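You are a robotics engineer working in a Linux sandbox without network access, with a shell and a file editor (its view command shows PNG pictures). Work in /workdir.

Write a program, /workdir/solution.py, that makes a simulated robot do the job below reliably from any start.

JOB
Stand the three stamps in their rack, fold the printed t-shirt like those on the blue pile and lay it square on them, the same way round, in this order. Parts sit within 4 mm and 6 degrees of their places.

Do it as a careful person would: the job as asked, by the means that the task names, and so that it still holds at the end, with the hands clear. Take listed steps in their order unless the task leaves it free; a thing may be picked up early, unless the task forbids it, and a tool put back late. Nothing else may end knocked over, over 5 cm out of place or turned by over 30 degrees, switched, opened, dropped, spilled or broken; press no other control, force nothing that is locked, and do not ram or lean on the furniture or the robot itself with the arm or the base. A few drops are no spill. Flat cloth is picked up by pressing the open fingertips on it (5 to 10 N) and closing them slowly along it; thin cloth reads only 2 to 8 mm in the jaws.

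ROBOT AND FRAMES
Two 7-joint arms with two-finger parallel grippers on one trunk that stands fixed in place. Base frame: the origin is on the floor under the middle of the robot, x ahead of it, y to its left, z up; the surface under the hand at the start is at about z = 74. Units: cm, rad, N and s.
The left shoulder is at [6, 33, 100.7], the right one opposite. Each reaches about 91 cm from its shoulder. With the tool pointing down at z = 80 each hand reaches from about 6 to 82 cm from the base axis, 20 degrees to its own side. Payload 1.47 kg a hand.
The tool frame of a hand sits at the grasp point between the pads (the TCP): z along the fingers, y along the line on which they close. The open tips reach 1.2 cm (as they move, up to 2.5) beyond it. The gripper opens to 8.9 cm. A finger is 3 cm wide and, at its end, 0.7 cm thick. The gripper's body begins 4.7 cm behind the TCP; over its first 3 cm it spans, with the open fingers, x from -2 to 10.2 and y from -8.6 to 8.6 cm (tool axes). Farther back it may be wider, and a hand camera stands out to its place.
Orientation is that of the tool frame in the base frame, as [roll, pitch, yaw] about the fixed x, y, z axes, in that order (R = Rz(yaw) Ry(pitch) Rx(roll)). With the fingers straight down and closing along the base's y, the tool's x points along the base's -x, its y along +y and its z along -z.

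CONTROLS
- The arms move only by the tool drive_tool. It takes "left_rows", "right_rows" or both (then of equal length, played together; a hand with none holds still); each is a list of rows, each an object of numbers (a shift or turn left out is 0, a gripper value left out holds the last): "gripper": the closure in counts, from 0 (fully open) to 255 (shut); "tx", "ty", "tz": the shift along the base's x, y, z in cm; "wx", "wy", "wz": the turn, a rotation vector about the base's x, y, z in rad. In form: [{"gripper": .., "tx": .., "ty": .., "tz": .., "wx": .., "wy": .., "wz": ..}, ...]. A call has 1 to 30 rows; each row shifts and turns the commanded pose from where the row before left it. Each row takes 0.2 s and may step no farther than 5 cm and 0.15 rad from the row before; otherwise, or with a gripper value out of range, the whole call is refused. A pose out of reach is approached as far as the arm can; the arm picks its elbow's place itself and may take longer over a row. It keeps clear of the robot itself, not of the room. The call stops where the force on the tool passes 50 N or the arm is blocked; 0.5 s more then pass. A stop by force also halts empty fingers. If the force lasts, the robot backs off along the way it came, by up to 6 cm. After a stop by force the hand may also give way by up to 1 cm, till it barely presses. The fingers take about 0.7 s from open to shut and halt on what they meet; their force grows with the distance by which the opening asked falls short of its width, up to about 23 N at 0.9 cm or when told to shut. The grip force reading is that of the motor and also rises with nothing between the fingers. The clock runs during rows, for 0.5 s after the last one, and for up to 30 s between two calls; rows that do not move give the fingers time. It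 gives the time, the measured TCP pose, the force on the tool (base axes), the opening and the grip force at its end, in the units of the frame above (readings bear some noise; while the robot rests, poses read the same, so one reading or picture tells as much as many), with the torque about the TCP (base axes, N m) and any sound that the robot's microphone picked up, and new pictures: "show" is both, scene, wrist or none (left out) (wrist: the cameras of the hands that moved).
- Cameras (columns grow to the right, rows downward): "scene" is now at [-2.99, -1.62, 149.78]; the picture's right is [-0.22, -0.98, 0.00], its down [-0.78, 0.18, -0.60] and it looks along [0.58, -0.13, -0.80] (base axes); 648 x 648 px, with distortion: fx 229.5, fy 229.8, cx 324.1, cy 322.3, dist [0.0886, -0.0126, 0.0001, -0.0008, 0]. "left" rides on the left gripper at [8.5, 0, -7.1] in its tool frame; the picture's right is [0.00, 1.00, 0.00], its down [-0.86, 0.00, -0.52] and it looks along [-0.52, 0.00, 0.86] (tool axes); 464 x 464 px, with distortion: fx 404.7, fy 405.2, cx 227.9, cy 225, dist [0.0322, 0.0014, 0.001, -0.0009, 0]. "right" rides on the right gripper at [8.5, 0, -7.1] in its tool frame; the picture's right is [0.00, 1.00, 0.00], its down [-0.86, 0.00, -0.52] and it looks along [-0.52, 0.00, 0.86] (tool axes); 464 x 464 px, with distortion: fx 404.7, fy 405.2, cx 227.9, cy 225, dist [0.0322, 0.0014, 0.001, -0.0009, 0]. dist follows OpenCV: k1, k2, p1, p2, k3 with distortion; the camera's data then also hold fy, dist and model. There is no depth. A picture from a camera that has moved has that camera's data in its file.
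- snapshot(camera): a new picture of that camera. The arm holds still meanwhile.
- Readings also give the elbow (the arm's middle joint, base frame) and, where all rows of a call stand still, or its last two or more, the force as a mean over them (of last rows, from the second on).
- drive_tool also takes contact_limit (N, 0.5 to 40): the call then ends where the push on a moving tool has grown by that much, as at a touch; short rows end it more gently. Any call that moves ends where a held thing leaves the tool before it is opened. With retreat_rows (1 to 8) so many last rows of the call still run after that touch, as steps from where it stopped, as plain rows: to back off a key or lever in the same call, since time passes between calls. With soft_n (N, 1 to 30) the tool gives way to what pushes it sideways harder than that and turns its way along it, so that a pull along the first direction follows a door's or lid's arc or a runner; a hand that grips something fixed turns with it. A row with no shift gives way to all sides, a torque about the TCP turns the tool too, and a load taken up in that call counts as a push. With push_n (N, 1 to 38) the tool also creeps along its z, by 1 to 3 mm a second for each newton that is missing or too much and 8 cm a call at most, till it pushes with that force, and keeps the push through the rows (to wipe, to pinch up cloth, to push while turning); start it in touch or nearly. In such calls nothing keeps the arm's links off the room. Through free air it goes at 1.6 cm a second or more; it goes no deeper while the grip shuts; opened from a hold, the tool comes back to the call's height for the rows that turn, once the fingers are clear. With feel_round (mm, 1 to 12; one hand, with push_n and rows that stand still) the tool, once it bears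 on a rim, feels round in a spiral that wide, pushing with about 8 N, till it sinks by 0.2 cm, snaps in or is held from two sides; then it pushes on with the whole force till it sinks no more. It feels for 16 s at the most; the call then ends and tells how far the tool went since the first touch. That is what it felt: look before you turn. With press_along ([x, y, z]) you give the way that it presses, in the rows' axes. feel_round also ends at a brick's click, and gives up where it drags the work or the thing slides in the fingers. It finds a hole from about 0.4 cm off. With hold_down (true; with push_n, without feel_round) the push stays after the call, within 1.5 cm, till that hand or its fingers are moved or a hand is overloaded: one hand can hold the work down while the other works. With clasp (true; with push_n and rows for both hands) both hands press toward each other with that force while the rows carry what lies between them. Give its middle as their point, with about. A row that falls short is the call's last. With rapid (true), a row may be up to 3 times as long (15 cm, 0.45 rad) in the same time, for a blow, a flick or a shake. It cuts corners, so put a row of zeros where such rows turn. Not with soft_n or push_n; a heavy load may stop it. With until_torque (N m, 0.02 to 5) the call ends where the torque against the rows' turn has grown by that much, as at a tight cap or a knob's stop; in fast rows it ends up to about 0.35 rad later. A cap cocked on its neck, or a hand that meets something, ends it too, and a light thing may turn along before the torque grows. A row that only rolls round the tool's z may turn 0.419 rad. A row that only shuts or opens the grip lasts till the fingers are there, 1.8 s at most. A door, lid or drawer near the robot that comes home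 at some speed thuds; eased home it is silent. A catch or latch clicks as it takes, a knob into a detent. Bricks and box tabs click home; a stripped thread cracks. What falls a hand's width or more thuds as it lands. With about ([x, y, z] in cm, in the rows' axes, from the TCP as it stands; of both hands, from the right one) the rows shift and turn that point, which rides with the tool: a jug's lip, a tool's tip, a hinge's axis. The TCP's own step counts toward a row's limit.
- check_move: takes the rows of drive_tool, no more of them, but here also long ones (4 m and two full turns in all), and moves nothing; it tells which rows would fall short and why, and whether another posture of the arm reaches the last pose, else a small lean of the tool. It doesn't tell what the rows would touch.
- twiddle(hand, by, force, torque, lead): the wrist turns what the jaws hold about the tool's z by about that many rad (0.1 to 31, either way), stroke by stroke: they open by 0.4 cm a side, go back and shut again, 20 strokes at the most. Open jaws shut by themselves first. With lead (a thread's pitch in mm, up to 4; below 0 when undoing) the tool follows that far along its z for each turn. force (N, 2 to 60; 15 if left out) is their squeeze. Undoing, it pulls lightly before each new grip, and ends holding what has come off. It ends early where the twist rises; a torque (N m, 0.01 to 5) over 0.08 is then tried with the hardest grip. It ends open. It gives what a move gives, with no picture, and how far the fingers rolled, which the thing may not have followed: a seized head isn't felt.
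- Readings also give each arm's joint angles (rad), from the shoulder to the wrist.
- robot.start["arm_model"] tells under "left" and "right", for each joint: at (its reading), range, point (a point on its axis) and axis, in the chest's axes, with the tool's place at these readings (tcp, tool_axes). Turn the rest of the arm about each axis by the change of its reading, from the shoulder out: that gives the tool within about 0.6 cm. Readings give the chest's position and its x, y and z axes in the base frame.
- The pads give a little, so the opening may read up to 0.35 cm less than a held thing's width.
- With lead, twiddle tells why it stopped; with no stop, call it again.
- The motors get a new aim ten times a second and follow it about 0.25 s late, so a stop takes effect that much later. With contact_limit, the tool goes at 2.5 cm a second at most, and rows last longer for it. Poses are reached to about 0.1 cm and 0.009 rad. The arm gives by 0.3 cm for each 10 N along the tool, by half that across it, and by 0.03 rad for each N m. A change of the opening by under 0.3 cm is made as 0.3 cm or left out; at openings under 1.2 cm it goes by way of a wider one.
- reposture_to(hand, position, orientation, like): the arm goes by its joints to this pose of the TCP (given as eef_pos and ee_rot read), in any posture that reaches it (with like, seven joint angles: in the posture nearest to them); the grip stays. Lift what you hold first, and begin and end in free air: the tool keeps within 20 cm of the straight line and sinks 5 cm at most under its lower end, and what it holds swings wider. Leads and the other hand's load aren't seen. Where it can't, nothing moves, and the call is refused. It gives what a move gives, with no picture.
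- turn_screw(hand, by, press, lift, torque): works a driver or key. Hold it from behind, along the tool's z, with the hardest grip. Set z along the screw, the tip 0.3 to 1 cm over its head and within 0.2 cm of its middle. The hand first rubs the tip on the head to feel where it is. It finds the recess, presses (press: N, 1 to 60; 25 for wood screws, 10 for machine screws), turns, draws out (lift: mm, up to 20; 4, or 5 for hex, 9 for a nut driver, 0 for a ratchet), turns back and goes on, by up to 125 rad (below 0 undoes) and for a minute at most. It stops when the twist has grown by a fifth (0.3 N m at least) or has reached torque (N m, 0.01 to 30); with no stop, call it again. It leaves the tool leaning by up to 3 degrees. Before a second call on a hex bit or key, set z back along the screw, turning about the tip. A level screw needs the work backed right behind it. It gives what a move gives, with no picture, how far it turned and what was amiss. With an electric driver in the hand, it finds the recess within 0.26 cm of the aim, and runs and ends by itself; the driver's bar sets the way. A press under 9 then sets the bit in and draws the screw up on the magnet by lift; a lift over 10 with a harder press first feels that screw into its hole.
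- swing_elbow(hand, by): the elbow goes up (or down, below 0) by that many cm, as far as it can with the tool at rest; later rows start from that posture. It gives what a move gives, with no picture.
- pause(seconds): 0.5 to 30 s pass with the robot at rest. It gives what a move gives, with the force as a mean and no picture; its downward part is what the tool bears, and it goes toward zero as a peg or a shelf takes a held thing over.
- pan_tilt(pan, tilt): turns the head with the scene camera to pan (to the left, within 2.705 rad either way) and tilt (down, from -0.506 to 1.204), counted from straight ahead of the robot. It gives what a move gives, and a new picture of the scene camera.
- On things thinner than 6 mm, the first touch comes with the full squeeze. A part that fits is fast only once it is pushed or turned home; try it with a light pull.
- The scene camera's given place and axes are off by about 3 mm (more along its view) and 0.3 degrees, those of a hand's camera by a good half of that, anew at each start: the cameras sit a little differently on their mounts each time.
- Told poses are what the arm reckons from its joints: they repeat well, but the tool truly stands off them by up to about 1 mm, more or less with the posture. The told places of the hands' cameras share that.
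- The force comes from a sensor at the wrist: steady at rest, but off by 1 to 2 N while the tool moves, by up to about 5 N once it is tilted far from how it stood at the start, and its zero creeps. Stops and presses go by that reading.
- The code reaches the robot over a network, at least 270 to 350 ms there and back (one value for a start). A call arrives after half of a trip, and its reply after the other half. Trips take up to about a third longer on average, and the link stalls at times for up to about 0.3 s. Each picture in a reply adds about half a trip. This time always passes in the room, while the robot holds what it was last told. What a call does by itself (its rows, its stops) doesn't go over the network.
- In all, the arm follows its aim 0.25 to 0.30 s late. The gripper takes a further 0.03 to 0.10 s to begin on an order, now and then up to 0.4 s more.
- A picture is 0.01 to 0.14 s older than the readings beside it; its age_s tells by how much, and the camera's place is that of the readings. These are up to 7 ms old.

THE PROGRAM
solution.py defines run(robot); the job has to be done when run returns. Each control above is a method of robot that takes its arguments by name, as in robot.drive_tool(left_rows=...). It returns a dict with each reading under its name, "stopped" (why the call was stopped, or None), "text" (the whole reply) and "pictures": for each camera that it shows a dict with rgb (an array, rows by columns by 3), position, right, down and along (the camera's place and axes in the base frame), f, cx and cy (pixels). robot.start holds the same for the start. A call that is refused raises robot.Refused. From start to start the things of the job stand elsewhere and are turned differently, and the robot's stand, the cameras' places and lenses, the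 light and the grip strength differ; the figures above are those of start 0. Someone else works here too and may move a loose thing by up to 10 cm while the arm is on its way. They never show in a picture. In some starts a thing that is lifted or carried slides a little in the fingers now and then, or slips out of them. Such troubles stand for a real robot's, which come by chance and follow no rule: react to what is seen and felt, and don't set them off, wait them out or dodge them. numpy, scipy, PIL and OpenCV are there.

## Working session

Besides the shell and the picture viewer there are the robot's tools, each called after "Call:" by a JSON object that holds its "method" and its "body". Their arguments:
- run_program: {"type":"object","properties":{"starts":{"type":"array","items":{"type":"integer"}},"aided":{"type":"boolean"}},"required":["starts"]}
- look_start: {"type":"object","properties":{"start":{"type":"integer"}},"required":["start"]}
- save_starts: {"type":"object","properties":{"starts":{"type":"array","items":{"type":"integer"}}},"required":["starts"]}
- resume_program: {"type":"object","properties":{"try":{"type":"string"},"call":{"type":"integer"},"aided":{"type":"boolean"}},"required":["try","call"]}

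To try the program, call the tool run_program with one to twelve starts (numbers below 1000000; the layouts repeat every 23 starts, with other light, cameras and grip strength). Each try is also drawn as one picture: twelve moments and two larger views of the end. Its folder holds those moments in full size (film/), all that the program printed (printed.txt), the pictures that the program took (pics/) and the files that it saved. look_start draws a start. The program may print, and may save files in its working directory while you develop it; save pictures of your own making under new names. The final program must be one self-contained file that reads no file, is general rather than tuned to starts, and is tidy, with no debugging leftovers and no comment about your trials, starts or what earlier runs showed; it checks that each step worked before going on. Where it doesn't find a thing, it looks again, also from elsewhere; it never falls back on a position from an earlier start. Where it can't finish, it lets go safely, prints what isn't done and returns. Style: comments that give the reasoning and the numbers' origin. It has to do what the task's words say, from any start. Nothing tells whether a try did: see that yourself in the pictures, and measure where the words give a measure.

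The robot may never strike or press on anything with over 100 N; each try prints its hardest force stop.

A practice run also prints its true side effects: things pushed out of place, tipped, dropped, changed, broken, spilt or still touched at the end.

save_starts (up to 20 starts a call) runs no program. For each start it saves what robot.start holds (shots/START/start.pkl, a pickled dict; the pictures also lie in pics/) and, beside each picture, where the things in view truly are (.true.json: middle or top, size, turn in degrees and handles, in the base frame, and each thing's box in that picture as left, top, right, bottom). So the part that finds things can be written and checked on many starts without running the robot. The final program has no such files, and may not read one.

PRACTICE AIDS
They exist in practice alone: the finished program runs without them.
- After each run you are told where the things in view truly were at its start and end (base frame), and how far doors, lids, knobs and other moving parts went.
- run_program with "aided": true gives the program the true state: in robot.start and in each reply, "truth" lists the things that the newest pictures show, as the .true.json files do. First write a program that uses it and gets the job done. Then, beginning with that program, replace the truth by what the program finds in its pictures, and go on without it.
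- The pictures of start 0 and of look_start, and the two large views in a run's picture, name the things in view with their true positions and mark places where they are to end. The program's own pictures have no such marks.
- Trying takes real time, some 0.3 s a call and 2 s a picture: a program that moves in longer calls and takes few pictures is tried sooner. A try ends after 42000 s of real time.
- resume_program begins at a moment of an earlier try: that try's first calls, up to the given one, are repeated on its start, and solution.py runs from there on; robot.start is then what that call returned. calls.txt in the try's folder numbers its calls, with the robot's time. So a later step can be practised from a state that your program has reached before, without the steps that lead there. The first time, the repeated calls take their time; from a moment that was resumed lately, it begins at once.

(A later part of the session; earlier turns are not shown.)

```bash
    point that does not skid lies about three quarters of the way back. This axle is led
    along a smooth curve, so that the packet arrives in line with the pile.
    """

    def __init__(self, packet, length, pile):
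        own = (V['inset'] + V['trail'] - length / 2, 0, 0)
        axles = [flat(place.to_base(own)) for place in (pile, packet)]
        self.distance = abs(axles[1] - axles[0])
        self.curve = CubicHermiteSpline([0, self.distance], axles,
                                        heading([pile.yaw + V['over'], packet.yaw]))
        self.floor = packet.z - PILE_TOP
        # One sideways lean has to serve all the way, as changing it would twist the fold.
        for self.sideways in range(0, 55, 3):
            if max(stretch("right", way) for way in [self.grip()] + self.path()) <= MAX_STRETCH:
                break
        note('lean', 'sideways', self.sideways)  #DEV

    def pose(self, to_go, slack, height, lean, opening=0.0, step=1.5, leeway=24):
        """`slack` is how much nearer to the axle the hand is than with the packet lying flat."""
        back = np.angle(self.curve(max(to_go, 0), 1), deg=True)
        tips = self.curve(max(to_go, 0)) - (V['trail'] - slack) * heading(back)
        return first_in_reach("right", [
            ridge_pose((tips.real, tips.imag, PILE_TOP + height), back, -1, lean + more,
                       self.sideways, opening, step)
            for more in sorted(range(-leeway, leeway + 1, 3), key=abs)])

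    def grip(self):
        """One finger on the packet, the other a little lower just ahead of its fold."""
        return self.pose(self.distance, 0, self.floor, V['plean'], opening=V['tpinch'], leeway=0)

    def path(self):
        """Held 8 cm over the pile, too little of the packet's weight rubs on the top shirt to
        take it along. Hanging from there uses up 3.7 cm of the packet's length, which the hand
        gives back as it comes down."""
        up, slack, lean = V['up'], V['slack'], V['lean']
        ways = [self.pose(self.distance, 0, self.floor + 1.5, V['plean'], step=1),
                self.pose(self.distance - 1.5, 1, (self.floor + up) / 2, 16)]
        ways += [self.pose(to_go, slack, up, lean)
                 for to_go in np.linspace(self.distance - slack - 2, 0, 10)]
        return ways + [self.pose(0, 1.8, 5, 12, step=1), self.pose(0, V['short'], 1.8, V['lean2'], step=1)]

    def release(self):
        short, wide, lean = V['short'], V['ropen'], V['lean2']
        return [self.pose(0, short, 1.8, lean, opening=wide / 2), self.pose(0, short, 1.8, lean, opening=wide),
                self.pose(0, short - 1, 2.8, lean, opening=wide, step=0.7),
                self.pose(0, short - 2, 7, lean, opening=wide)]


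class ShirtJob:
    """Folds the t-shirt and lays it on the pile.

    It lies print up and has to end so, with its sides and its lower half underneath. So each
    fold is pinched up by both hands and lifted until the part beyond it hangs free. Carried
    outward and down again, the shirt then settles on that part.
    """

    def __init__(self, arms, table, rack):
        self.arms, self.table, self.rack = arms, table, rack
        self.shirt = self.pile = self.clutter = None

    def run(self):
        """Each round takes the step that the shirt's measured shape calls for, so a step that
        came to nothing is done again."""
        in_sight = False
        for _ in range(11):  # five steps, and as many to spare
            try:
                if not in_sight:
                    self.find_both()
                    in_sight = True
                low, high = self.shirt.box
                if low[1] < -16 or high[1] > 16:  # halfway between a fold and a sleeve's end
                    self.fold_side(-1 if low[1] < -16 else 1)
                elif low[0] < HEM + 4 and V['tuck']:
                    self.tuck_hem()
                elif not self.shirt.is_packet:
                    self.fold_in_half()
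                else:
                    self.lay_on_pile()
                    return
            except Mishap as mishap:
                print(f"Looking again, as {mishap}.")
                self.arms.set_fingers(HANDS, 4.0)
                self.arms.rise(HANDS, 16)
                in_sight = False
        raise Trouble("the t-shirt could not be folded")

    # Looking

    def overviews(self):
        """Pictures to search in: first the head's, then the right hand's from several places."""
        for hand in HANDS:
            self.arms.park(hand)
        picture = self.arms.picture("scene")
        self.clutter = find_clutter(picture)
        yield picture
        for left in (25, 50, 75):
            point = np.array([self.table.front + 28, self.table.right + left, TABLE])
            yield self.arms.look_down("right", point, 56, -90)

    def find_both(self):
        found = []
        for picture in self.overviews():
            for shirt in find_shirts(Plan(picture, (62, -30, CLOTH), 75, 2)):
                if all(abs(flat(shirt.place) - flat(other.place)) > 15 for other in found):
                    found.append(shirt)
            if len(found) >= 2:
                break
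        else:
            raise Mishap("the t-shirt or the pile was not found")
        if self.shirt is None:
            found.sort(key=lambda shirt: shirt.area)
        else:
            found.sort(key=lambda shirt: abs(flat(shirt.centre) - flat(self.pile)))
            found[-1].point_collar(self.shirt.place.yaw)
        self.measure_pile(found[0].place)
        self.shirt = self.measure(found[-1].place, found[-1].is_packet)

    def measure_pile(self, place):
        self.pile = self.measure(place._replace(z=PILE_TOP), folded=True).centre
        note('pile', self.pile)  #DEV

    def look_at(self, place, folded):
        """A plan of the shirt at about `place`, from as near as all of it stays in view."""
        self.arms.park("left")
        self.arms.open_wide("right")
        ahead, distance, yaw = (2, 42, 180) if folded else (-1.5, 56, -90)
        aim = place.to_base((ahead, 0, 0))
        return Plan(self.arms.look_down("right", aim, distance, yaw), aim, 42, 6)

    def measure(self, place, folded=False):
        """A shirt that lies well off the expected place is cut off in the picture, so it is
        looked at again."""
        for _ in range(3):
            shirts = find_shirts(self.look_at(place, folded))
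            if not shirts:
                break
            shirt = min(shirts, key=lambda shirt: abs(flat(shirt.place) - flat(place)))
            error, place = abs(flat(shirt.place) - flat(place)), shirt.point_collar(place.yaw).place
            note('shirt', shirt.place, shirt.area, shirt.box, error, [shirt.span(1, x) for x in ((-25, -15, -6, 4, 12) if shirt.box[0][0] < -26 else (-2, 4, 10))])  #DEV
            show_truth(self.arms)  #DEV
            if error < 6:
                return shirt
        raise Mishap("a shirt is not where it should be")

    def check_unmoved(self):
        """Someone may have moved shirt or pile since they were measured. The arms hide some of
        the blue from the head, but only such a move brings blue to where there was none."""
        plan = Plan(self.arms.picture("scene"), (62, -30, CLOTH), 70, 2)
        known = plan.silhouette(self.pile, [box_corners(*FOLDED, TABLE - PILE_TOP, 0)])
        known |= plan.silhouette(self.shirt.place, [self.shirt.rim])
        strange = plan.cloth() & plan.grown(known, 12) & ~plan.grown(known, 1.5)
        note('strange', strange.sum() / plan.scale ** 2)  #DEV
        if strange.sum() > 35 * plan.scale ** 2:  # as from a shirt's edge moved by 2.5 cm
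            raise Mishap("something was moved")

    # Handling cloth

    def come_down_on(self, ways):
        """Bring the tips to just over the cloth. The left hand comes in from its own side, to
        keep clear of the right one."""
        arms = self.arms
        for hand, aside in (("right", 0), ("left", 7)):
            if hand in ways:
                above = ways[hand]._replace(pos=ways[hand].pos + (0, aside, 12))
                arms.travel(hand, drawn_in(hand, above))
        arms.follow({hand: [raised(way, 3.5), raised(way, 0.25 + 1.2 * abs(way.rot[2, 0]), 1.2)]
                     for hand, way in ways.items()}, show="scene")

    def holds_cloth(self, hands):
        """Empty jaws read 0, two layers of cloth 3 mm."""
        return min(self.arms.opening(hand) for hand in hands) > 0.15

    def pinch(self, hands):
        """Press the open tips on the cloth and shut them slowly along it."""
        arms = self.arms
        opening = max(arms.opening(hand) for hand in hands)
        widths = [opening, opening, *np.linspace(opening, 1.3, int(opening / 0.7)), 0, 0]
        arms.follow({hand: [arms.pose(hand)._replace(opening=width) for width in widths]
                     for hand in hands}, push_n=7, press_along=[0, 0, -1])
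        return self.holds_cloth(hands)

    def make_fold(self, grip, path, release):
        """Each corner of the paths gives both hands' waypoints."""
        def follow(corners):
            return self.arms.follow({hand: [corner[hand] for corner in corners] for hand in HANDS})

        self.come_down_on(grip)
        self.check_unmoved()
        if not self.pinch(HANDS):
            raise Mishap("a pinch caught no cloth")
        if not (follow(path) and self.holds_cloth(HANDS)):
            # Laid back where it was, the cloth falls open rather than in a heap.
            follow(path[:1])
            raise Mishap("the cloth slipped from the fingers")
        follow(release)
        self.arms.rise(HANDS, 16)

    def slide(self, paths):
        """The pads grip cloth better than the table does, so a light press takes it along."""
        self.come_down_on({hand: path[0] for hand, path in paths.items()})
        self.check_unmoved()
        # The first rows stand still while the press builds up.
        self.arms.follow({hand: [raised(way, self.arms.pose(hand).pos[2] - path[0].pos[2], 1.9)
                                 for way in [path[0]] * 4 + path] for hand, path in paths.items()},
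                         push_n=4, press_along=[0, 0, -1])
        self.arms.rise(HANDS, 16)

    def reachable_spot(self, hand, x, y):
        """That spot of the shirt, or the first from there towards the hem that a hand reaches."""
        for x in np.arange(x, x - 8, -0.5):
            if abs(flat(self.shirt.place.to_base((x, y, 0)) - SHOULDER[hand])) < REACH + 0.5:
                break
        return x, y, 0

    def make_room(self, needs, spots, opening):
        """Slide the shirt, pressed at `spots`, until it lies as the next folds need it."""
        room = Room(self.table, self.rack, self.pile)
        needs = partial(needs, room)
        for _ in range(3):
            start = self.shirt.place
            if room.lack(start, needs) < 0.6:
                return
            pressed = {hand: self.reachable_spot(hand, *spot) for hand, spot in zip(HANDS, spots)}
            goal = room.best_place(self.shirt, pressed, needs)
            note('goal', goal, room.lack(start, needs), room.lack(goal, needs))  #DEV
            if room.lack(goal, needs) > room.lack(start, needs) - 0.5:
                return
            pivots = np.linspace(start.at(PIVOT, 0, start.z), goal.at(PIVOT, 0, goal.z), 7)
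            places = [Place(*pivot).at(-PIVOT, 0, start.z) for pivot in pivots]
            self.slide({hand: [tips_at(place.to_base(spot), tool(180 + place.yaw), opening)
                               for place in places] for hand, spot in pressed.items()})
            self.shirt = self.measure(goal)

    # The folds

    def fold_side(self, side):
        """Fold the right (-1) or the left side (1) under, with its sleeve."""
        first = side < 0
        if first:
            self.make_room(Room.side_fold_needs, ((-19, 12), (3, -12)), opening=6)
        place = self.shirt.place
        line = side * V['line']
        hem, shoulder = self.shirt.span(0, line)
        ends = {"left": hem + 2.8, "right": shoulder - 2.8}  # the whole fingertips on the cloth
        # Side and sleeve are 16.5 cm wide, which sets the height. The first fold ends 3 cm
        # farther out, which draws the sleeve straight; the second would open the first that way.
        inward, top, end = (V['in1'], V['top1'], V['end1']) if first else (V['in2'], V['top2'], V['end'])

        def tips(hand, out, up):
            return place.at(ends[hand], line + side * (out - V['taper'] * (hand == 'left')), CLOTH + up).pos

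        def leaned(hand):
            """The hand leans along the fold, as little as its reach needs."""
            for lean in sorted(range(-24, 25, 6), key=abs):
                rot = tool(place.yaw + 180, lean)
                if all(stretch(hand, tips_at(tips(hand, *corner), rot)) < MAX_STRETCH
                       for corner in ((0, 0), (inward, top), (end + 1.5, 0))):
                    return rot
            raise Mishap("a side fold is out of reach")

        rots = {hand: leaned(hand) for hand in HANDS}

        def ways(out, up, step=2.4, opening=0.0):
            return {hand: tips_at(tips(hand, out, up), rots[hand], opening, step) for hand in HANDS}

        lift = [ways(-0.5, 2, 1), ways(-3, 7), ways(-8, top - 3), ways(inward + 1, top),
                ways(inward, top)]
        lay = [ways(inward + 2, top - 1), ways(end - 10, 10), ways(end - 6.5, 4.3),
               ways(end - 3, 2.3, 1.5), ways(end, 1.2, 1.2)]
        release = [ways(end, 1.2, 1, 2.2), ways(end + 1.5, 2, 1, 2.2), ways(end + 1.5, 5, 2.4, 2.2)]
        self.make_fold(ways(0, 0, opening=4.5), lift + lay, release)
        self.shirt = self.measure(place.at(0, side * (end + 1), TABLE + 1.0))

    def fold_across(self, line, corners):
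        """Pinch the strip up at `line` along its x, with a hand 2.5 cm in from each side where
        it holds the side's flap too, and carry it through corners (x, height, lean)."""
        edges = self.shirt.span(1, line, 2)
        ridge = self.shirt.place.at(line, np.mean(edges), TABLE + 0.7)
        half = np.ptp(edges) / 2 - V['hinset']

        def ways(x, up, lean, step=2.2, opening=0.0, apart=0.0):
            # Both hands lean alike, and more than asked where their reach needs it.
            for more in range(0, 45, 3):
                both = {hand: ridge_pose(ridge.to_base((x, side * (half + apart), up)), ridge.yaw,
                                         side, lean + more, 0, opening, step)
                        for hand, side in zip(HANDS, (1, -1))}
                if all(stretch(hand, way) < MAX_STRETCH for hand, way in both.items()):
                    return both
            raise Mishap("a fold across is out of reach")

        end, low, lean = corners[-1]
        path = [ways(0, 2, 0, 1), *(ways(*corner) for corner in corners[:-1]),
                ways(end, low, lean, 1.2)]
        release = [ways(end, low + 0.3, lean, 1, 2.8), ways(end - 1.5, 2.8, lean, 1, 2.8),
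                   ways(end - 3, 6.5, lean, 2.2, 2.8), ways(end - 3, 15, 0, 4.5, 2.8, apart=6)]
        self.make_fold(ways(0, 0, 0, opening=V['hpinch'] if line > -12 else V['apinch']), path, release)

    def tuck_hem(self):
        """The lower half is too long to hang free without the sleeves rising and falling open.
        So its last 9 cm are turned under first, with the hands leaning to swing them back."""
        print('STRIP')  #DEV
        self.make_room(Room.half_fold_needs, ((-17, 0), (3, 0)), opening=8.5)
        H, back, lean, end = V['HA'], V['backA'], V['leanA'], V['endA']
        self.fold_across(self.shirt.box[0][0] + V['tuck'],
                         [(0.4 * back, 0.6 * H, lean / 2), (back, H, lean), (end + 6, H - 2.5, lean), (end + 2.5, 3.5, lean), (end, 1.7, lean)])
        self.shirt = self.measure(self.shirt.place.at(end, 0, TABLE + 1.0))
        stereo(self.arms, self.shirt.centre, 44)  #DEV

    def fold_in_half(self):
        """The fold goes in an arch over the tucked hem, and so unrolls the rest after it."""
        print('HALF')  #DEV
        low, high = self.shirt.box
        line = high[0] - COLLAR + HALF_LINE
        tuck = low[0] - line
        H, lean, end = V['H'], V['hlean'], tuck - V['flat']
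        if V['tuck']:  #DEV
            self.fold_across(line, [(-2, 0.55 * H, 0), (tuck / 2, 0.87 * H, 0), (tuck + V['back'], H, 0), (end + 7, H - 2.5, lean / 2),
                                    (end + 3, 4.5, lean), (end, 1.7, lean)])
        else:  #DEV
            self.make_room(Room.half_fold_needs, ((-17, 0), (3, 0)), opening=8.5); stereo(self.arms, self.shirt.centre, 44); end = V['back'] - 9.5 - 16  #DEV
            self.fold_across(self.shirt.box[1][0] - 23.3, [(0.4 * V['back'], 0.6 * H, 0), (V['back'], H, 0), (end + 16, H - 1, 0), (end + 9, 10.5, lean / 2), (end + 3, 4.5, lean), (end, 1.7, lean)])  #DEV
        self.shirt = self.measure(self.shirt.place.at(end + 1, 0, TABLE + 2.0), folded=True)
        stereo(self.arms, self.shirt.centre)  #DEV

    # Onto the pile

    def lay_on_pile(self):
        """Only the right hand reaches the pile, and hanging from one hand the packet would
        crumple. So it is slid round behind the pile and dragged up from there, fold first:
        that is the one edge at which a pinch holds both of its halves."""
        print('PACKET')  #DEV
        self.measure_pile(self.pile.at(PRINT_OFFSET, 0, PILE_TOP))
        goal = self.behind_pile()
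        for _ in range(3):
            packet = self.shirt.centre
            if abs(flat(packet) - flat(goal)) < 3.5 and abs(wrap(packet.yaw - goal.yaw)) < 15:
                break
            self.slide_packet(goal)
        note('beside', self.pile.to_own(self.shirt.centre.pos), self.shirt.place.yaw - self.pile.yaw)  #DEV
        self.drag_onto_pile()
        self.check_result()

    def behind_pile(self):
        """The packet's place before the drag: pointing at the pile's far end, its fold 4.5 cm
        clear for a finger, and as little round to the left as reach and clutter allow."""
        for turn in range(V['turn'], 90, 5):
            way = heading(turn)
            clear = ((complex(*FOLDED) - V['aim']) / way).real + 4.5
            middle = V['aim'] + (clear + FOLDED[0]) * way
            place = self.pile.at(middle.real, middle.imag, TABLE + 1.4, turn)
            # Leaning by over 36 degrees, only the corners of the tips would meet the cloth.
            pinch = ridge_pose(place.to_base((V['inset'] - FOLDED[0], 0, -0.7)), place.yaw, -1, V['plean'], 36)
            if (max(stretch("right", pinch) + 1, stretch("right", self.press_on(place, place, 36)))
                    < MAX_STRETCH and gap_to_box(self.clutter, place, *FOLDED).min(initial=9) > 3):
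                note('turn', turn)  #DEV
                return place
        raise Mishap("there is no room behind the pile")

    @staticmethod
    def press_on(place, goal, lean):
        """The pose that slides the packet at `place` towards `goal`. The hand presses 2 to 5 cm
        off its middle, on the side that will be nearest at the goal, and leans from there."""
        inward = goal.to_own(SHOULDER["right"]) * (1, 1, 0)
        spot = inward * np.clip(1 - 76 / np.linalg.norm(inward), 0.03, 0.06)
        way = tips_at(place.to_base(spot), tool(place.yaw + bearing(inward), -lean), FULL_OPENING)
        return raised(way, 1.2 * np.sin(np.radians(lean)))

    def slide_packet(self, goal):
        """By way of a stop 27 cm to the pile's left, where the packet can turn clear of it."""
        start = self.shirt.centre
        start = start._replace(z=goal.z, yaw=goal.yaw + wrap(start.yaw - goal.yaw))
        back, left, _ = self.pile.to_own(goal.pos)
        left = max(left, min(27, self.pile.to_own(start.pos)[1]))
        stop = self.pile.at(back, left, goal.z, goal.yaw - self.pile.yaw)
        path, lean = [], 0
        for values in np.r_[np.linspace(start, stop, 7), np.linspace(stop, goal, 5)[1:]]:
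            for lean in range(lean, 50, 2):
                way = self.press_on(Place(*values), goal, lean)
                if stretch("right", way) < MAX_STRETCH - 0.5:
                    break
            path.append(way)
        note('lean', 'slide', lean)  #DEV
        self.slide({"right": path})
        self.shirt = self.measure(goal.at(PRINT_OFFSET, 0, TABLE + 2.0), folded=True)

    def drag_onto_pile(self):
        arms, packet = self.arms, self.shirt.centre._replace(z=TABLE + 1.2)
        for attempt in range(3):
            drag = Drag(packet, self.shirt.size[0], self.pile)
            self.come_down_on({"right": drag.grip()})
            if attempt == 0:
                self.check_unmoved()
            if V.get('slip') and attempt == 0:  #DEV
                self.pinch(["right"]); w = drag.path()[:V['slip']]; arms.move("right", *w, *[w[-1]._replace(opening=2.5)] * 5, *[w[-1]._replace(opening=0)] * 4); drag.path = lambda: w[-1:]; self.pinch = lambda h: self.__dict__.pop('pinch')  #DEV
            if (self.pinch(["right"]) and arms.move("right", *drag.path())
                    and self.holds_cloth(["right"])):
                arms.move("right", *drag.release())
                return
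            packet = self.find_slipped()
        raise Trouble("the folded t-shirt keeps slipping from the fingers")

    def find_slipped(self):
        """A packet that has slipped lies behind the hand and in line with it. It may overlap the
        pile, blue on blue, so only its print tells just where."""
        self.arms.set_fingers(["right"], 3.5)
        pose = self.arms.pose("right")
        tips = Place(*(pose.pos + tip_length(0) * pose.rot[:, 2]), bearing(-pose.rot[:, 1]))
        on_pile = gap_to_box(flat(tips), self.pile, *FOLDED) < 0
        guess = tips.at(5, 0, (PILE_TOP if on_pile else TABLE) + 2.0)
        plan = self.look_at(guess, folded=True)
        near = np.linalg.norm(plan.points - guess.pos, axis=-1) < PRINT_RADIUS + 3
        middle = find_print(plan, hull_of(plan.cloth()) & near)
        if middle is None:
            raise Mishap("the folded t-shirt slipped from the fingers")
        note('slipped', guess, middle); show_truth(self.arms)  #DEV
        return Place(*middle, guess.yaw).at(-PRINT_OFFSET, 0, guess.z - 0.8)

    def check_result(self):
        """From above, shirt and pile make one outline, which shows whatever overhangs."""
        both = self.measure(self.pile.at(PRINT_OFFSET, 0, PILE_TOP + 1.5), folded=True)
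        outline = self.pile.to_own(both.place.to_base(both.rim))[:, :2]
        overhang = (np.abs(outline) - FOLDED).max()
        oversize = (both.size - 2 * np.array(FOLDED)).max()
        skew = abs(wrap(both.place.yaw - self.pile.yaw))
        report = (f"its edges up to {overhang:.1f} cm and its size {oversize:.1f} cm beyond "
                  f"the pile's, turned by {skew:.0f} degrees")
        stereo(self.arms, both.centre)  #DEV
        if max(overhang, oversize) > 2.5 or skew > 6:
            raise Trouble(f"the t-shirt is not neat on the pile, with {report}")
        print(f"The t-shirt lies on the pile, with {report}.")
E
python - <<'E'
s=open('p1_base.py').read()
s=s.replace("from functools import cached_property","from functools import cached_property, partial")
s=s.replace('''    """A step failed and could not be put right."""
''','''    """A step failed and could not be put right."""


class Mishap(Trouble):
    """A step was broken off, but may work after a fresh look."""
''')
open('p1_base.py','w').write(s)
s=open('e5.py').read()
i=s.index('BASE='); j=s.index('def run')
s=s[:i]+'''V={}
BASE=dict(top1=17,in1=-12,end1=3,top2=16,in2=-15.5,end=.5,taper=0,line=8.8,
  tuck=9,HA=10,backA=8,leanA=40,endA=-2,apinch=4.5, H=12,back=1,flat=12,hinset=2.5,hpinch=5,hlean=20,
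  turn=20,aim=10,plean=8,inset=1.3,tpinch=5.5,trail=17,over=3,up=8,lean=25,slack=3.7,short=.8,ropen=3.5,lean2=0)
VAR={
 0:dict(), 1:dict(top1=20,in1=-14,HA=11.5,backA=10), 4:dict(tuck=8,HA=9,leanA=45,H=13,top1=21,in1=-15), 5:dict(tuck=10,H=11,hpinch=4.5,leanA=25,top1=19,in1=-16),
 6:dict(H=13.5,hinset=2,top2=17), 8:dict(H=10.5,hinset=2,top1=22,in1=-13,slip=8), 9:dict(leanA=15,backA=10,endA=-4,apinch=5.5,top1=18,in1=-17),
 10:dict(hpinch=6,hlean=0,flat=14,tuck=8.5,top1=20,in1=-12,top2=15), 15:dict(back=4,H=13,top1=20,in1=-17,slip=5), 19:dict(line=8.6),
 16:dict(tuck=0,H=16,back=13,hinset=1.8,hpinch=6.5,top1=20,in1=-14), 21:dict(tuck=0,H=15,back=12,hinset=2.1,hpinch=6.5,hlean=40,end1=5),
}
def set_variant(start):
    n=min(KEY,key=lambda k:abs(KEY[k]-start['left_eef_pos'][0])); V.clear(); V.update(BASE,**VAR.get(n,{}))
'''+s[j:]
open('e5.py','w').write(s)
s=open('mock.py').read()
i=s.index("def shape")
s=s[:i]+'''def shape(stage):
    s=copy.copy(FLAT); p=s.points
    if stage>=1: p=p[p[:,1]>-9.0]
    if stage>=2: p=p[p[:,1]<9.0]
    if stage>=3: p=p[p[:,0]>-19]
    if stage>=4: p=p[p[:,0]>-7.3]
    s.points=p; s.rim=p[np.array([len(x) for x in cKDTree(p).query_ball_point(p,0.18)])<5]; return s
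SH=[shape(k) for k in range(5)]
for n in map(int,sys.argv[1:]):
    print('start',n); f=Fake(n); set_variant(f.start); V['slip']=0; arms=Arms(f); T=truth(n); sc=arms.picture('scene'); f.start=load(n); tb=find_table(sc)
    t=[t for t in T if t['name']=='stamp rack'][0]; c=[t for t in T if t['name'].startswith('printed')][0]['centre']
    j=ShirtJob(arms,tb,Place(*t['centre'][:2],74,t['yaw']))
    j.pile=[s for s in find_shirts(Plan(sc,(60,-40,77.5),70,2)) if s.place.y<c[1]-25][0].point_collar(0).centre
    stage=[0]; j.clutter=np.array([complex(tb.front+66,y) for y in range(int(tb.right+20),int(tb.right+27))])
    def measure(place,*a,**k):
        fr=sys._getframe(1); caller=fr.f_code.co_name
        stage[0]={'fold_side':stage[0]+1,'tuck_hem':3,'fold_in_half':4}.get(caller,stage[0])
        s=copy.copy(SH[stage[0]]); s.place=place; return s
    j.measure=measure; j.check_unmoved=lambda:None; j.shirt=measure(Place(c[0]+4.6,c[1],74.4,0)); j.find_both=lambda:None; j.measure_pile=lambda p:None
    try: j.run()
    except Trouble as e: print('TROUBLE',e)
'''
open('mock.py','w').write(s)
E
timeout 570 python mock.py $(seq 0 22) 2>&1 | grep -v "STEREO\|move\|HALF\|beside\|lies on" | sed 's/# goal \[.*, \(.*\)\]/g\1/; s/# //; s/lean //' | tr '\n' ' ' | sed 's/start/\nstart/g; s/  */ /g' | cut -c1-330
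```

```text
start 0 g-55.0 34.49 0.0 STRIP g-20.0 14.75 0.0 PACKET turn 20.0 slide 14.0 sideways 0.0 
start 1 g-45.0 20.56 0.0 STRIP g-20.0 7.74 0.0 PACKET turn 35.0 slide 8.0 sideways 0.0 
start 2 g-60.0 40.3 6.01 g-80.0 6.01 0.23 STRIP g-20.0 39.99 0.17 PACKET turn 20.0 slide 20.0 sideways 0.0 
start 3 g-60.0 40.3 1.61 g-65.0 1.61 0.0 STRIP g-15.0 19.86 0.0 PACKET turn 20.0 slide 32.0 sideways 24.0 
start 4 g-60.0 55.32 2.21 g-70.0 2.21 0.0 STRIP g-15.0 27.15 0.0 PACKET turn 20.0 slide 18.0 sideways 9.0 
start 5 g-60.0 36.34 3.94 g-90.0 3.94 0.0 STRIP g-30.0 52.61 3.12 g-15.0 3.12 0.0 PACKET turn 20.0 slide 26.0 sideways 0.0 
start 6 g-60.0 47.39 1.61 g-70.0 1.61 0.0 STRIP g-15.0 26.4 0.0 PACKET turn 20.0 slide 24.0 sideways 12.0 
start 7 g-55.0 51.91 0.0 STRIP g-20.0 15.7 0.0 PACKET turn 20.0 slide 20.0 sideways 9.0 
start 8 g-45.0 26.37 0.0 STRIP g-15.0 8.93 0.0 PACKET turn 20.0 slide 0.0 sideways 0.0 
start 9 g-60.0 47.39 2.34 g-70.0 2.34 0.0 STRIP g-15.0 25.18 0.0 PACKET turn 20.0 slide 8.0 sideways 0.0 
start 10 g-60.0 27.76 0.0 STRIP g-20.0 15.31 0.0 PACKET turn 20.0 slide 2.0 sideways 0.0 
start 11 g-60.0 77.92 6.69 g-75.0 6.69 0.37 STRIP g-15.0 34.51 4.35 g-15.0 4.35 4.35 PACKET turn 65.0 slide 30.0 sideways 39.0 
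start 12 g-60.0 77.92 6.19 g-80.0 6.19 0.0 STRIP g-20.0 40.82 4.1 g-15.0 4.1 3.89 PACKET turn 60.0 slide 28.0 sideways 36.0 
start 13 g-55.0 51.91 0.0 STRIP g-20.0 14.49 0.0 PACKET turn 20.0 slide 0.0 sideways 0.0 
start 14 g-60.0 77.92 5.19 g-75.0 5.19 0.0 STRIP g-15.0 34.51 2.85 g-10.0 2.85 2.55 PACKET turn 20.0 slide 22.0 sideways 12.0 
start 15 g-50.0 17.64 0.0 STRIP g-10.0 13.25 0.0 PACKET turn 20.0 slide 0.0 sideways 0.0 
start 16 g-60.0 34.49 0.0 g-20.0 15.51 0.0 PACKET turn 20.0 slide 0.0 sideways 0.0 
start 17 g-60.0 36.34 2.75 g-80.0 2.75 0.0 STRIP g-20.0 38.85 0.93 g-15.0 0.93 0.0 PACKET turn 20.0 slide 12.0 sideways 0.0 
start 18 g-60.0 42.79 0.0 STRIP g-20.0 17.18 0.0 PACKET turn 35.0 slide 26.0 sideways 18.0 
start 19 g-60.0 68.07 5.71 g-80.0 5.71 0.0 STRIP g-20.0 40.08 3.6 g-10.0 3.6 3.1 g-10.0 3.1 3.1 PACKET turn 60.0 slide 36.0 sideways 33.0 
start 20 g-60.0 25.6 0.13 STRIP g-15.0 17.22 0.0 PACKET turn 50.0 slide 34.0 sideways 18.0 
start 21 g-60.0 34.49 0.0 g-20.0 15.46 0.0 PACKET turn 20.0 slide 8.0 sideways 0.0 
start 22 g-60.0 34.49 0.0 STRIP g-20.0 16.23 0.0 PACKET turn 20.0 slide 28.0 sideways 21.0 
```

```bash
cd /workdir; ls; ls dev; wc -l dev/p1_base.py dev/p2_stamps.py dev/p3_see.py dev/p4_fold.py dev/harness.py dev/e5.py; cat dev/p1_base.py
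```

```text
__pycache__
dev
pics
runs
shots
solution.py
start0
a.png
b.png
c.png
e1.py
e2.py
e3.py
e4.py
e5.py
e6.py
e7.py
ev.py
final016.png
g1.py
harness.py
layouts.pkl
lib0.py
m1.py
m2.py
mock.py
neck.py
own.py
p1_base.py
p2_stamps.py
p3_see.py
p3_v016.py
p4_fold.py
p4_old.py
p4_v012.py
p4_v015.py
p4_v016.py
pile.py
sh2.py
sh3.py
sheet.py
sleeves.py
st.py
t1.py
t10.py
t11.py
t12.py
t13.py
t14.py
t2.py
t3.py
t4.py
t5.py
t6.py
t7.py
t8.py
t9.py
track.py
util.py
  424 dev/p1_base.py
  545 dev/p2_stamps.py
  118 dev/p3_see.py
  531 dev/p4_fold.py
   60 dev/harness.py
   29 dev/e5.py
 1707 total
"""Stand three stamps in their rack, then fold the t-shirt and lay it on its pile.

Lengths are in cm, angles in degrees and forces in N, all in the robot's base frame.
"""
from collections import namedtuple
from functools import cached_property, partial
from itertools import product

import cv2
import numpy as np
from scipy import ndimage
from scipy.interpolate import CubicHermiteSpline
from scipy.spatial.transform import Rotation

# ------------------------------------------------------------------------------ robot

HANDS = ("left", "right")
TABLE = 74.0
TABLE_WIDTH = 140.0
SHOULDER = {"left": np.array([6, 33, 100.7]), "right": np.array([6, -33, 100.7])}
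MIRROR = {"left": -1, "right": 1}  # the arms' joints count in mirrored senses
FULL_OPENING = 8.9
CAMERA_ON_TOOL = np.array([8.5, 0, -7.1])
CAMERA_SLANT = 31.0  # between a hand camera's view and the fingers

# From the arm model: the wrist's middle lies 24.7 cm behind the TCP and 7.6 cm off the
# tool's axis, and upper arm and forearm add up to 64.9 cm, of which 2 are kept in hand.
WRIST_BEHIND, WRIST_ASIDE, MAX_STRETCH = 24.7, 7.6, 62.9

# High and to the side, where a hand hides nothing on the table from the head camera.
PARKED = {"left": ((36, 36, 116), 90), "right": ((36, -48, 116), -90)}


class Trouble(Exception):
    """A step failed and could not be put right."""


class Mishap(Trouble):
    """A step was broken off, but may work after a fresh look."""


# One corner of a hand's path. The hand gets there in rows of at most `step` cm, while its
# fingers go to `opening` (None: they stay).
Waypoint = namedtuple("Waypoint", "pos rot opening step", defaults=(None, 4.5))


def spin(vector):
    """The rotation matrix of a rotation vector."""
    return Rotation.from_rotvec(vector, degrees=True).as_matrix()


def wrap(angle, period=360):
    """The angle of least size that equals `angle` up to whole periods."""
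    return (angle + period / 2) % period - period / 2


def bearing(vector):
    return np.degrees(np.arctan2(vector[1], vector[0]))


def flat(points):
    """Points as complex numbers x + iy, which makes turning many of them a product."""
    points = np.asarray(points, float)
    return points[..., 0] + 1j * points[..., 1]


def heading(yaw):
    return np.exp(1j * np.radians(yaw))


def tool(yaw, lean=0.0):
    """Fingers down, the camera looking towards `yaw`; `lean` swings the tips that way."""
    return spin([0, 0, yaw]) @ spin([0, -lean, 0]) @ np.diag([-1.0, 1.0, -1.0])


def tip_length(opening):
    """How far the tips reach beyond the TCP (the fingers swing on links as they shut)."""
    return np.interp(opening, [0, 4.4, 7.0, FULL_OPENING], [2.4, 2.35, 1.75, 1.2])


def tips_at(point, rot, opening=0.0, step=4.5):
    """The waypoint that brings the middle between the fingertips to `point`."""
    return Waypoint(np.asarray(point) - tip_length(opening) * rot[:, 2], rot, opening, step)


def raised(way, height, step=4.5):
    return way._replace(pos=way.pos + np.array([0, 0, height]), step=step)


def stretch(hand, way):
    """The least distance from shoulder to wrist that a pose needs."""
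    arm = way.pos - WRIST_BEHIND * way.rot[:, 2] - SHOULDER[hand]
    along = arm @ way.rot[:, 2]
    return np.hypot(along, np.linalg.norm(arm - along * way.rot[:, 2]) - WRIST_ASIDE)


def drawn_in(hand, way):
    """A waypoint in free air, moved level towards the shoulder until it is in easy reach."""
    inward = (SHOULDER[hand] - way.pos) * (1, 1, 0)
    excess = max(0.0, stretch(hand, way) - MAX_STRETCH + 1)
    return way._replace(pos=way.pos + 1.2 * excess * inward / np.linalg.norm(inward))


def wrist_roll(hand, way):
    """The last joint's angle with the elbow up. It ends at 175 either way, which is where
    the hand camera faces the shoulder."""
    yaw = bearing(way.rot[:, 1]) - 90
    return wrap(MIRROR[hand] * (bearing(way.pos - SHOULDER[hand]) - yaw) - 180)


class Place(namedtuple("Place", "x y z yaw")):
    """Where a thing stands: the origin of its own axes and its turn about the vertical."""

    @property
    def pos(self):
        return np.array(self[:3], float)

    def to_base(self, points):
        return np.asarray(points, float) @ spin([0, 0, self.yaw]).T + self.pos

    def to_own(self, points):
        return (np.asarray(points, float) - self.pos) @ spin([0, 0, self.yaw])

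    def shifted(self, by):
        return Place(*(self.pos + by), self.yaw)

    def at(self, x, y, z, turn=0.0):
        """The place at its own x and y, on the level z."""
        return Place(*self.to_base((x, y, 0))[:2], z, self.yaw + turn)


class Arms:
    """Moves the hands through waypoints and keeps the latest readings."""

    def __init__(self, robot):
        self.robot = robot
        self.reading = robot.start
        self.table_colour = {name: Picture(data).table_colour()
                             for name, data in robot.start["pictures"].items()}

    def pose(self, hand):
        rot = Rotation.from_euler("xyz", self.reading[hand + "_ee_rot"]).as_matrix()
        return Waypoint(np.array(self.reading[hand + "_eef_pos"]), rot)

    def opening(self, hand):
        return self.reading[hand + "_gripper_width"]

    def picture(self, camera):
        """The picture that came with the last move if it is unused, else a new one."""
        data = self.reading.get("pictures", {}).pop(camera, None)
        if data is None:
            data = self.robot.snapshot(camera=camera)["pictures"][camera]
        picture = Picture(data, self.table_colour[camera])
        if camera in HANDS:
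            picture.hide_fingers(self.pose(camera), self.opening(camera))
        return picture

    def rows(self, paths, split=True):
        """Rows that take each hand from where it is through its path, all in step."""
        rows = {hand + "_rows": [] for hand in paths}
        at = {hand: self.pose(hand) for hand in paths}
        for ways in zip(*paths.values()):
            legs, count = {}, 1
            for hand, way in zip(paths, ways):
                shift = way.pos - at[hand].pos
                turn = Rotation.from_matrix(way.rot @ at[hand].rot.T).as_rotvec()
                legs[hand], at[hand] = np.r_[shift, turn], way
                if split:  # a row may turn by 0.15 rad at most
                    need = max(np.linalg.norm(shift) / way.step, np.linalg.norm(turn) / 0.14)
                    count = max(count, int(np.ceil(need)))
            for hand, way in zip(paths, ways):
                row = dict(zip(("tx", "ty", "tz", "wx", "wy", "wz"),
                               (legs[hand] / count).tolist()))
                if way.opening is not None:
                    row["gripper"] = int(round(255 * (1 - way.opening / FULL_OPENING)))
                rows[hand + "_rows"] += [row] * count
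        return rows

    def can_follow(self, paths):
        reply = self.robot.check_move(**self.rows(paths, split=False))
        return "would fall short" not in reply["text"]

    def follow(self, paths, show=None, **options):
        """Drive along {hand: [waypoints]}. False if something stopped the move."""
        rows = self.rows(paths)
        count = len(next(iter(rows.values())))
        for first in range(0, count, 30):
            if show and first + 30 >= count:
                options["show"] = show
            part = {name: some[first:first + 30] for name, some in rows.items()}
            self.reading = self.robot.drive_tool(**part, **options)
            if self.reading["stopped"]:
                return False
        return True

    def move(self, hand, *ways, **options):
        return self.follow({hand: ways}, **options)

    def is_at(self, hand, way, within=0.6):
        now = self.pose(hand)
        turn = Rotation.from_matrix(way.rot @ now.rot.T).magnitude()
        return np.linalg.norm(way.pos - now.pos) < within and turn < 0.05

    def set_fingers(self, hands, opening, **options):
        self.follow({hand: [self.pose(hand)._replace(opening=opening)] * 2 for hand in hands},
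                    **options)

    def open_wide(self, hand):
        """Wide open, the fingers hide least from the hand's camera."""
        if self.opening(hand) < FULL_OPENING - 0.5:
            self.set_fingers([hand], FULL_OPENING)

    def swing(self, hand, way):
        """Go through free air by the joints, to the posture with the elbow up. That keeps
        the elbows off the wall and off each other, and the joints away from their ends.
        False if the pose is not reached."""
        like = [np.radians(MIRROR[hand] * bearing(way.pos - SHOULDER[hand])),
                0.3, 0.0, 1.7, 0.0, 1.2, np.radians(wrist_roll(hand, way))]
        try:
            self.reading = self.robot.reposture_to(
                hand=hand, position=[float(value) for value in way.pos],
                orientation=Rotation.from_matrix(way.rot).as_euler("xyz").tolist(),
                like=[float(angle) for angle in like])
        except self.robot.Refused:
            if not self.can_follow({hand: [way]}):
                return False
            self.move(hand, way)
        if way.opening is not None and abs(way.opening - self.opening(hand)) > 0.3:
            self.set_fingers([hand], way.opening)
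        return self.is_at(hand, way)

    def rise(self, hands, height):
        """Lift the hands to `height` over the table, where they are lower."""
        lacks = {hand: TABLE + height - self.pose(hand).pos[2] for hand in hands}
        paths = {hand: [raised(self.pose(hand), min(lack, 5)),
                        drawn_in(hand, raised(self.pose(hand), lack))]
                 for hand, lack in lacks.items() if lack > 1}
        if paths:
            self.follow(paths)

    def travel(self, hand, way):
        """A swing may sag by 5 cm, so it starts from a height where that hits nothing."""
        self.rise([hand], 16)
        if not self.swing(hand, way):
            raise Trouble(f"the {hand} hand cannot get to {np.round(way.pos)}")

    def park(self, hand):
        pos, yaw = PARKED[hand]
        way = Waypoint(np.array(pos, float), tool(yaw))
        if not self.is_at(hand, way):
            self.travel(hand, way)

    def look_down(self, hand, point, distance, yaw):
        """A hand picture of `point` from `distance` away: from straight above if the arm
        gets there, else from as little aslant towards the shoulder as it needs."""
        outward = bearing(point - SHOULDER[hand])
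        for slant in range(0, 50, 5):
            tilt = spin(spin([0, 0, outward]) @ [0, -slant, 0])
            rot = tilt @ tool(yaw, -CAMERA_SLANT)
            way = Waypoint(point + distance * tilt[:, 2] - rot @ CAMERA_ON_TOOL, rot)
            if stretch(hand, way) < MAX_STRETCH - 1:
                break
        self.travel(hand, way)
        return self.picture(hand)


# ---------------------------------------------------------------------------- pictures

def box_corners(half_x, half_y, low, high):
    return np.array(list(product((-half_x, half_x), (-half_y, half_y), (low, high))), float)


def fill_hull(image, pixels, value=1):
    """Paint the convex hull of some points, to a sixteenth of a pixel."""
    hull = cv2.convexHull(np.round(np.clip(pixels, -5000, 5000) * 16).astype(np.int32))
    cv2.fillConvexPoly(image, hull, value, shift=4)


def sample(image, pixels):
    """The image's values at (column, row) positions; 0 outside it."""
    return ndimage.map_coordinates(image, [pixels[..., 1], pixels[..., 0]], order=1)


class Picture:
    """A camera picture with its geometry.

    Colours are log ratios, taken against the bare table's in the same camera, so that
    neither shade nor colour cast matters. Against the table, wood is redder (red over green)
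    by 0.2 to 0.3 and the cloth bluer (blue over red) by 0.75; the limits lie halfway.
    """

    def __init__(self, data, table_colour=(0.0, 0.0)):
        self.origin = np.array(data["position"], float)
        self.axes = np.array([data["right"], data["down"], data["along"]], float)
        self.focal = np.array([data["f"], data.get("fy", data["f"])])
        self.centre = np.array([data["cx"], data["cy"]])
        self.distortion = data.get("dist", np.zeros(5))
        rgb = np.asarray(data["rgb"], np.float32)
        self.light = np.log(rgb.mean(axis=2) + 4)
        red, green, blue = cv2.split(np.log(cv2.GaussianBlur(rgb, (0, 0), 0.8) + 4))
        self.redness = red - green - table_colour[0]
        self.blueness = blue - red - table_colour[1]
        self.clear = np.ones(self.light.shape, np.float32)  # 0 where a finger is in the way

    def project(self, points):
        local = (np.asarray(points, float) - self.origin) @ self.axes.T
        depth = np.maximum(local[..., 2], 0.1)
        # The lens model bends back far outside the picture, so stop short of that.
        x, y = (np.clip(local[..., axis] / depth, -1.6, 1.6) for axis in (0, 1))
        k1, k2, p1, p2, k3 = self.distortion
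        r2 = x * x + y * y
        gain = 1 + r2 * (k1 + r2 * (k2 + r2 * k3))
        bent = np.stack([x * gain + 2 * p1 * x * y + p2 * (r2 + 2 * x * x),
                         y * gain + 2 * p2 * x * y + p1 * (r2 + 2 * y * y)], axis=-1)
        return bent * self.focal + self.centre

    def onto_level(self, points, z):
        """Where the lines of sight through `points` meet the level z."""
        rays = np.asarray(points, float) - self.origin
        return self.origin + rays * (z - self.origin[2]) / rays[..., 2:]

    def hide_fingers(self, pose, opening):
        """Mask each finger: 3 cm wide, 0.7 cm thick at its tip, thicker towards its links."""
        tip, inner = tip_length(opening), opening / 2 - 0.1
        sections = ((tip + 0.1, 1.4, 1.0), (tip - 1.2, 1.7, 1.6), (tip - 6.5, 2.0, 4.5))
        for side in (-1, 1):
            corners = [(x, side * y, z) for z, half, thick in sections
                       for x in (-half, half) for y in (inner, inner + thick)]
            fill_hull(self.clear, self.project(corners @ pose.rot.T + pose.pos), 0)

    @cached_property
    def slopes(self):
        """Slopes (across, down) of lightness and redness. The broad slopes are taken off,
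        because shadows have soft edges and things sharp ones."""
        return [[ndimage.gaussian_filter(image, 1.1, order=order)
                 - ndimage.gaussian_filter(image, 4.0, order=order) for order in ((0, 1), (1, 0))]
                for image in (self.light, 2 * self.redness)]

    def edge_strength(self, pixels, along):
        """From 0 to 1, for edges in the directions `along`. It levels off at steps of more
        than about a fifth, so that no single strong edge rules a fit."""
        power = sum((sample(across, pixels) * along[:, 1] - sample(down, pixels) * along[:, 0]) ** 2
                    for across, down in self.slopes)
        return power ** 0.75 / (power ** 0.75 + 0.045 ** 1.5)

    def table_colour(self):
        """Most of what is bright within the arms' reach is bare table."""
        plan = Plan(self, (65, -10, TABLE), 40, 1)
        light = plan.of(self.light)
        bright = plan.seen & (light > np.percentile(light[plan.seen], 90) - 0.3)
        return [np.median(plan.of(colour)[bright]) for colour in (self.redness, self.blueness)]


class Plan:
    """A picture redrawn as seen from above: a square of the level through `middle`, reaching
    `radius` to each side, with `scale` cells per cm. Columns run along x, rows along y."""

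    def __init__(self, picture, middle, radius, scale):
        self.picture, self.scale = picture, scale
        self.corner = np.asarray(middle, float) - (radius, radius, 0)
        cells = np.arange(int(2 * radius * scale) + 1)
        self.points = self.to_base(np.stack(np.meshgrid(cells, cells), axis=-1))
        self.pixels = picture.project(self.points)
        self.seen = self.of(picture.clear) > 0.99

    def of(self, image):
        return sample(image, self.pixels)

    def to_base(self, cells):
        flat = np.asarray(cells, float) / self.scale
        return self.corner + np.concatenate([flat, np.zeros_like(flat[..., :1])], axis=-1)

    def to_cells(self, points):
        """The cells behind `points`, as the camera sees them."""
        level = self.picture.onto_level(points, self.corner[2])
        return (level - self.corner)[..., :2] * self.scale

    def bare(self):
        """The table's own colour."""
        red, blue = (ndimage.median_filter(self.of(colour), 3)
                     for colour in (self.picture.redness, self.picture.blueness))
        return self.seen & (np.abs(red) < 0.05) & (np.abs(blue + 0.02) < 0.09)

    def wood(self):
        return self.seen & (self.of(self.picture.redness) > 0.12)

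    def cloth(self):
        """The lit white arms are as blue as the cloth's blurred edge, but never fully blue."""
        blue = self.seen * self.of(self.picture.blueness)
        return (blue > 0.36) & ndimage.binary_dilation(blue > 0.55, iterations=self.scale + 1)

    def silhouette(self, place, shape):
        """The cells hidden by a thing. Its shape is a list of convex parts, given by corners."""
        image = np.zeros(self.seen.shape, np.uint8)
        for corners in shape:
            fill_hull(image, self.to_cells(place.to_base(corners)))
        return image > 0

    def grown(self, mask, by):
        """The mask widened by `by` cm all round."""
        return ndimage.distance_transform_edt(~mask) <= by * self.scale


class Table(namedtuple("Table", "front right left")):
    """The table's edges: x of the front one, y of the two sides."""

    def holds(self, points):
        x, y = points[..., 0], points[..., 1]
        return (x > self.front) & (y > self.right) & (y < self.left)


def find_table(picture):
    plan = Plan(picture, (60, -15, TABLE), 100, 2)
    labels, _ = ndimage.label(ndimage.binary_opening(plan.bare(), iterations=2))
    ahead = labels[np.linalg.norm(plan.points[..., :2] - (60, -15), axis=-1) < 45]
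    if not ahead.any():
        return None
    x, y, _ = plan.points[labels == np.bincount(ahead[ahead > 0]).argmax()].T
    # The top's front face has the same colour; seen from the head it adds about 1.3 cm.
    front = np.percentile(x[np.abs(y + 15) < 40], 0.3) + 1.3
    # The walls have much the table's colour. Only the front right corner shows against the
    # floor, so the left edge goes by the table's width.
    right = y[(x > front) & (x < front + 8)].min()
    return Table(front, right, right + TABLE_WIDTH)
```

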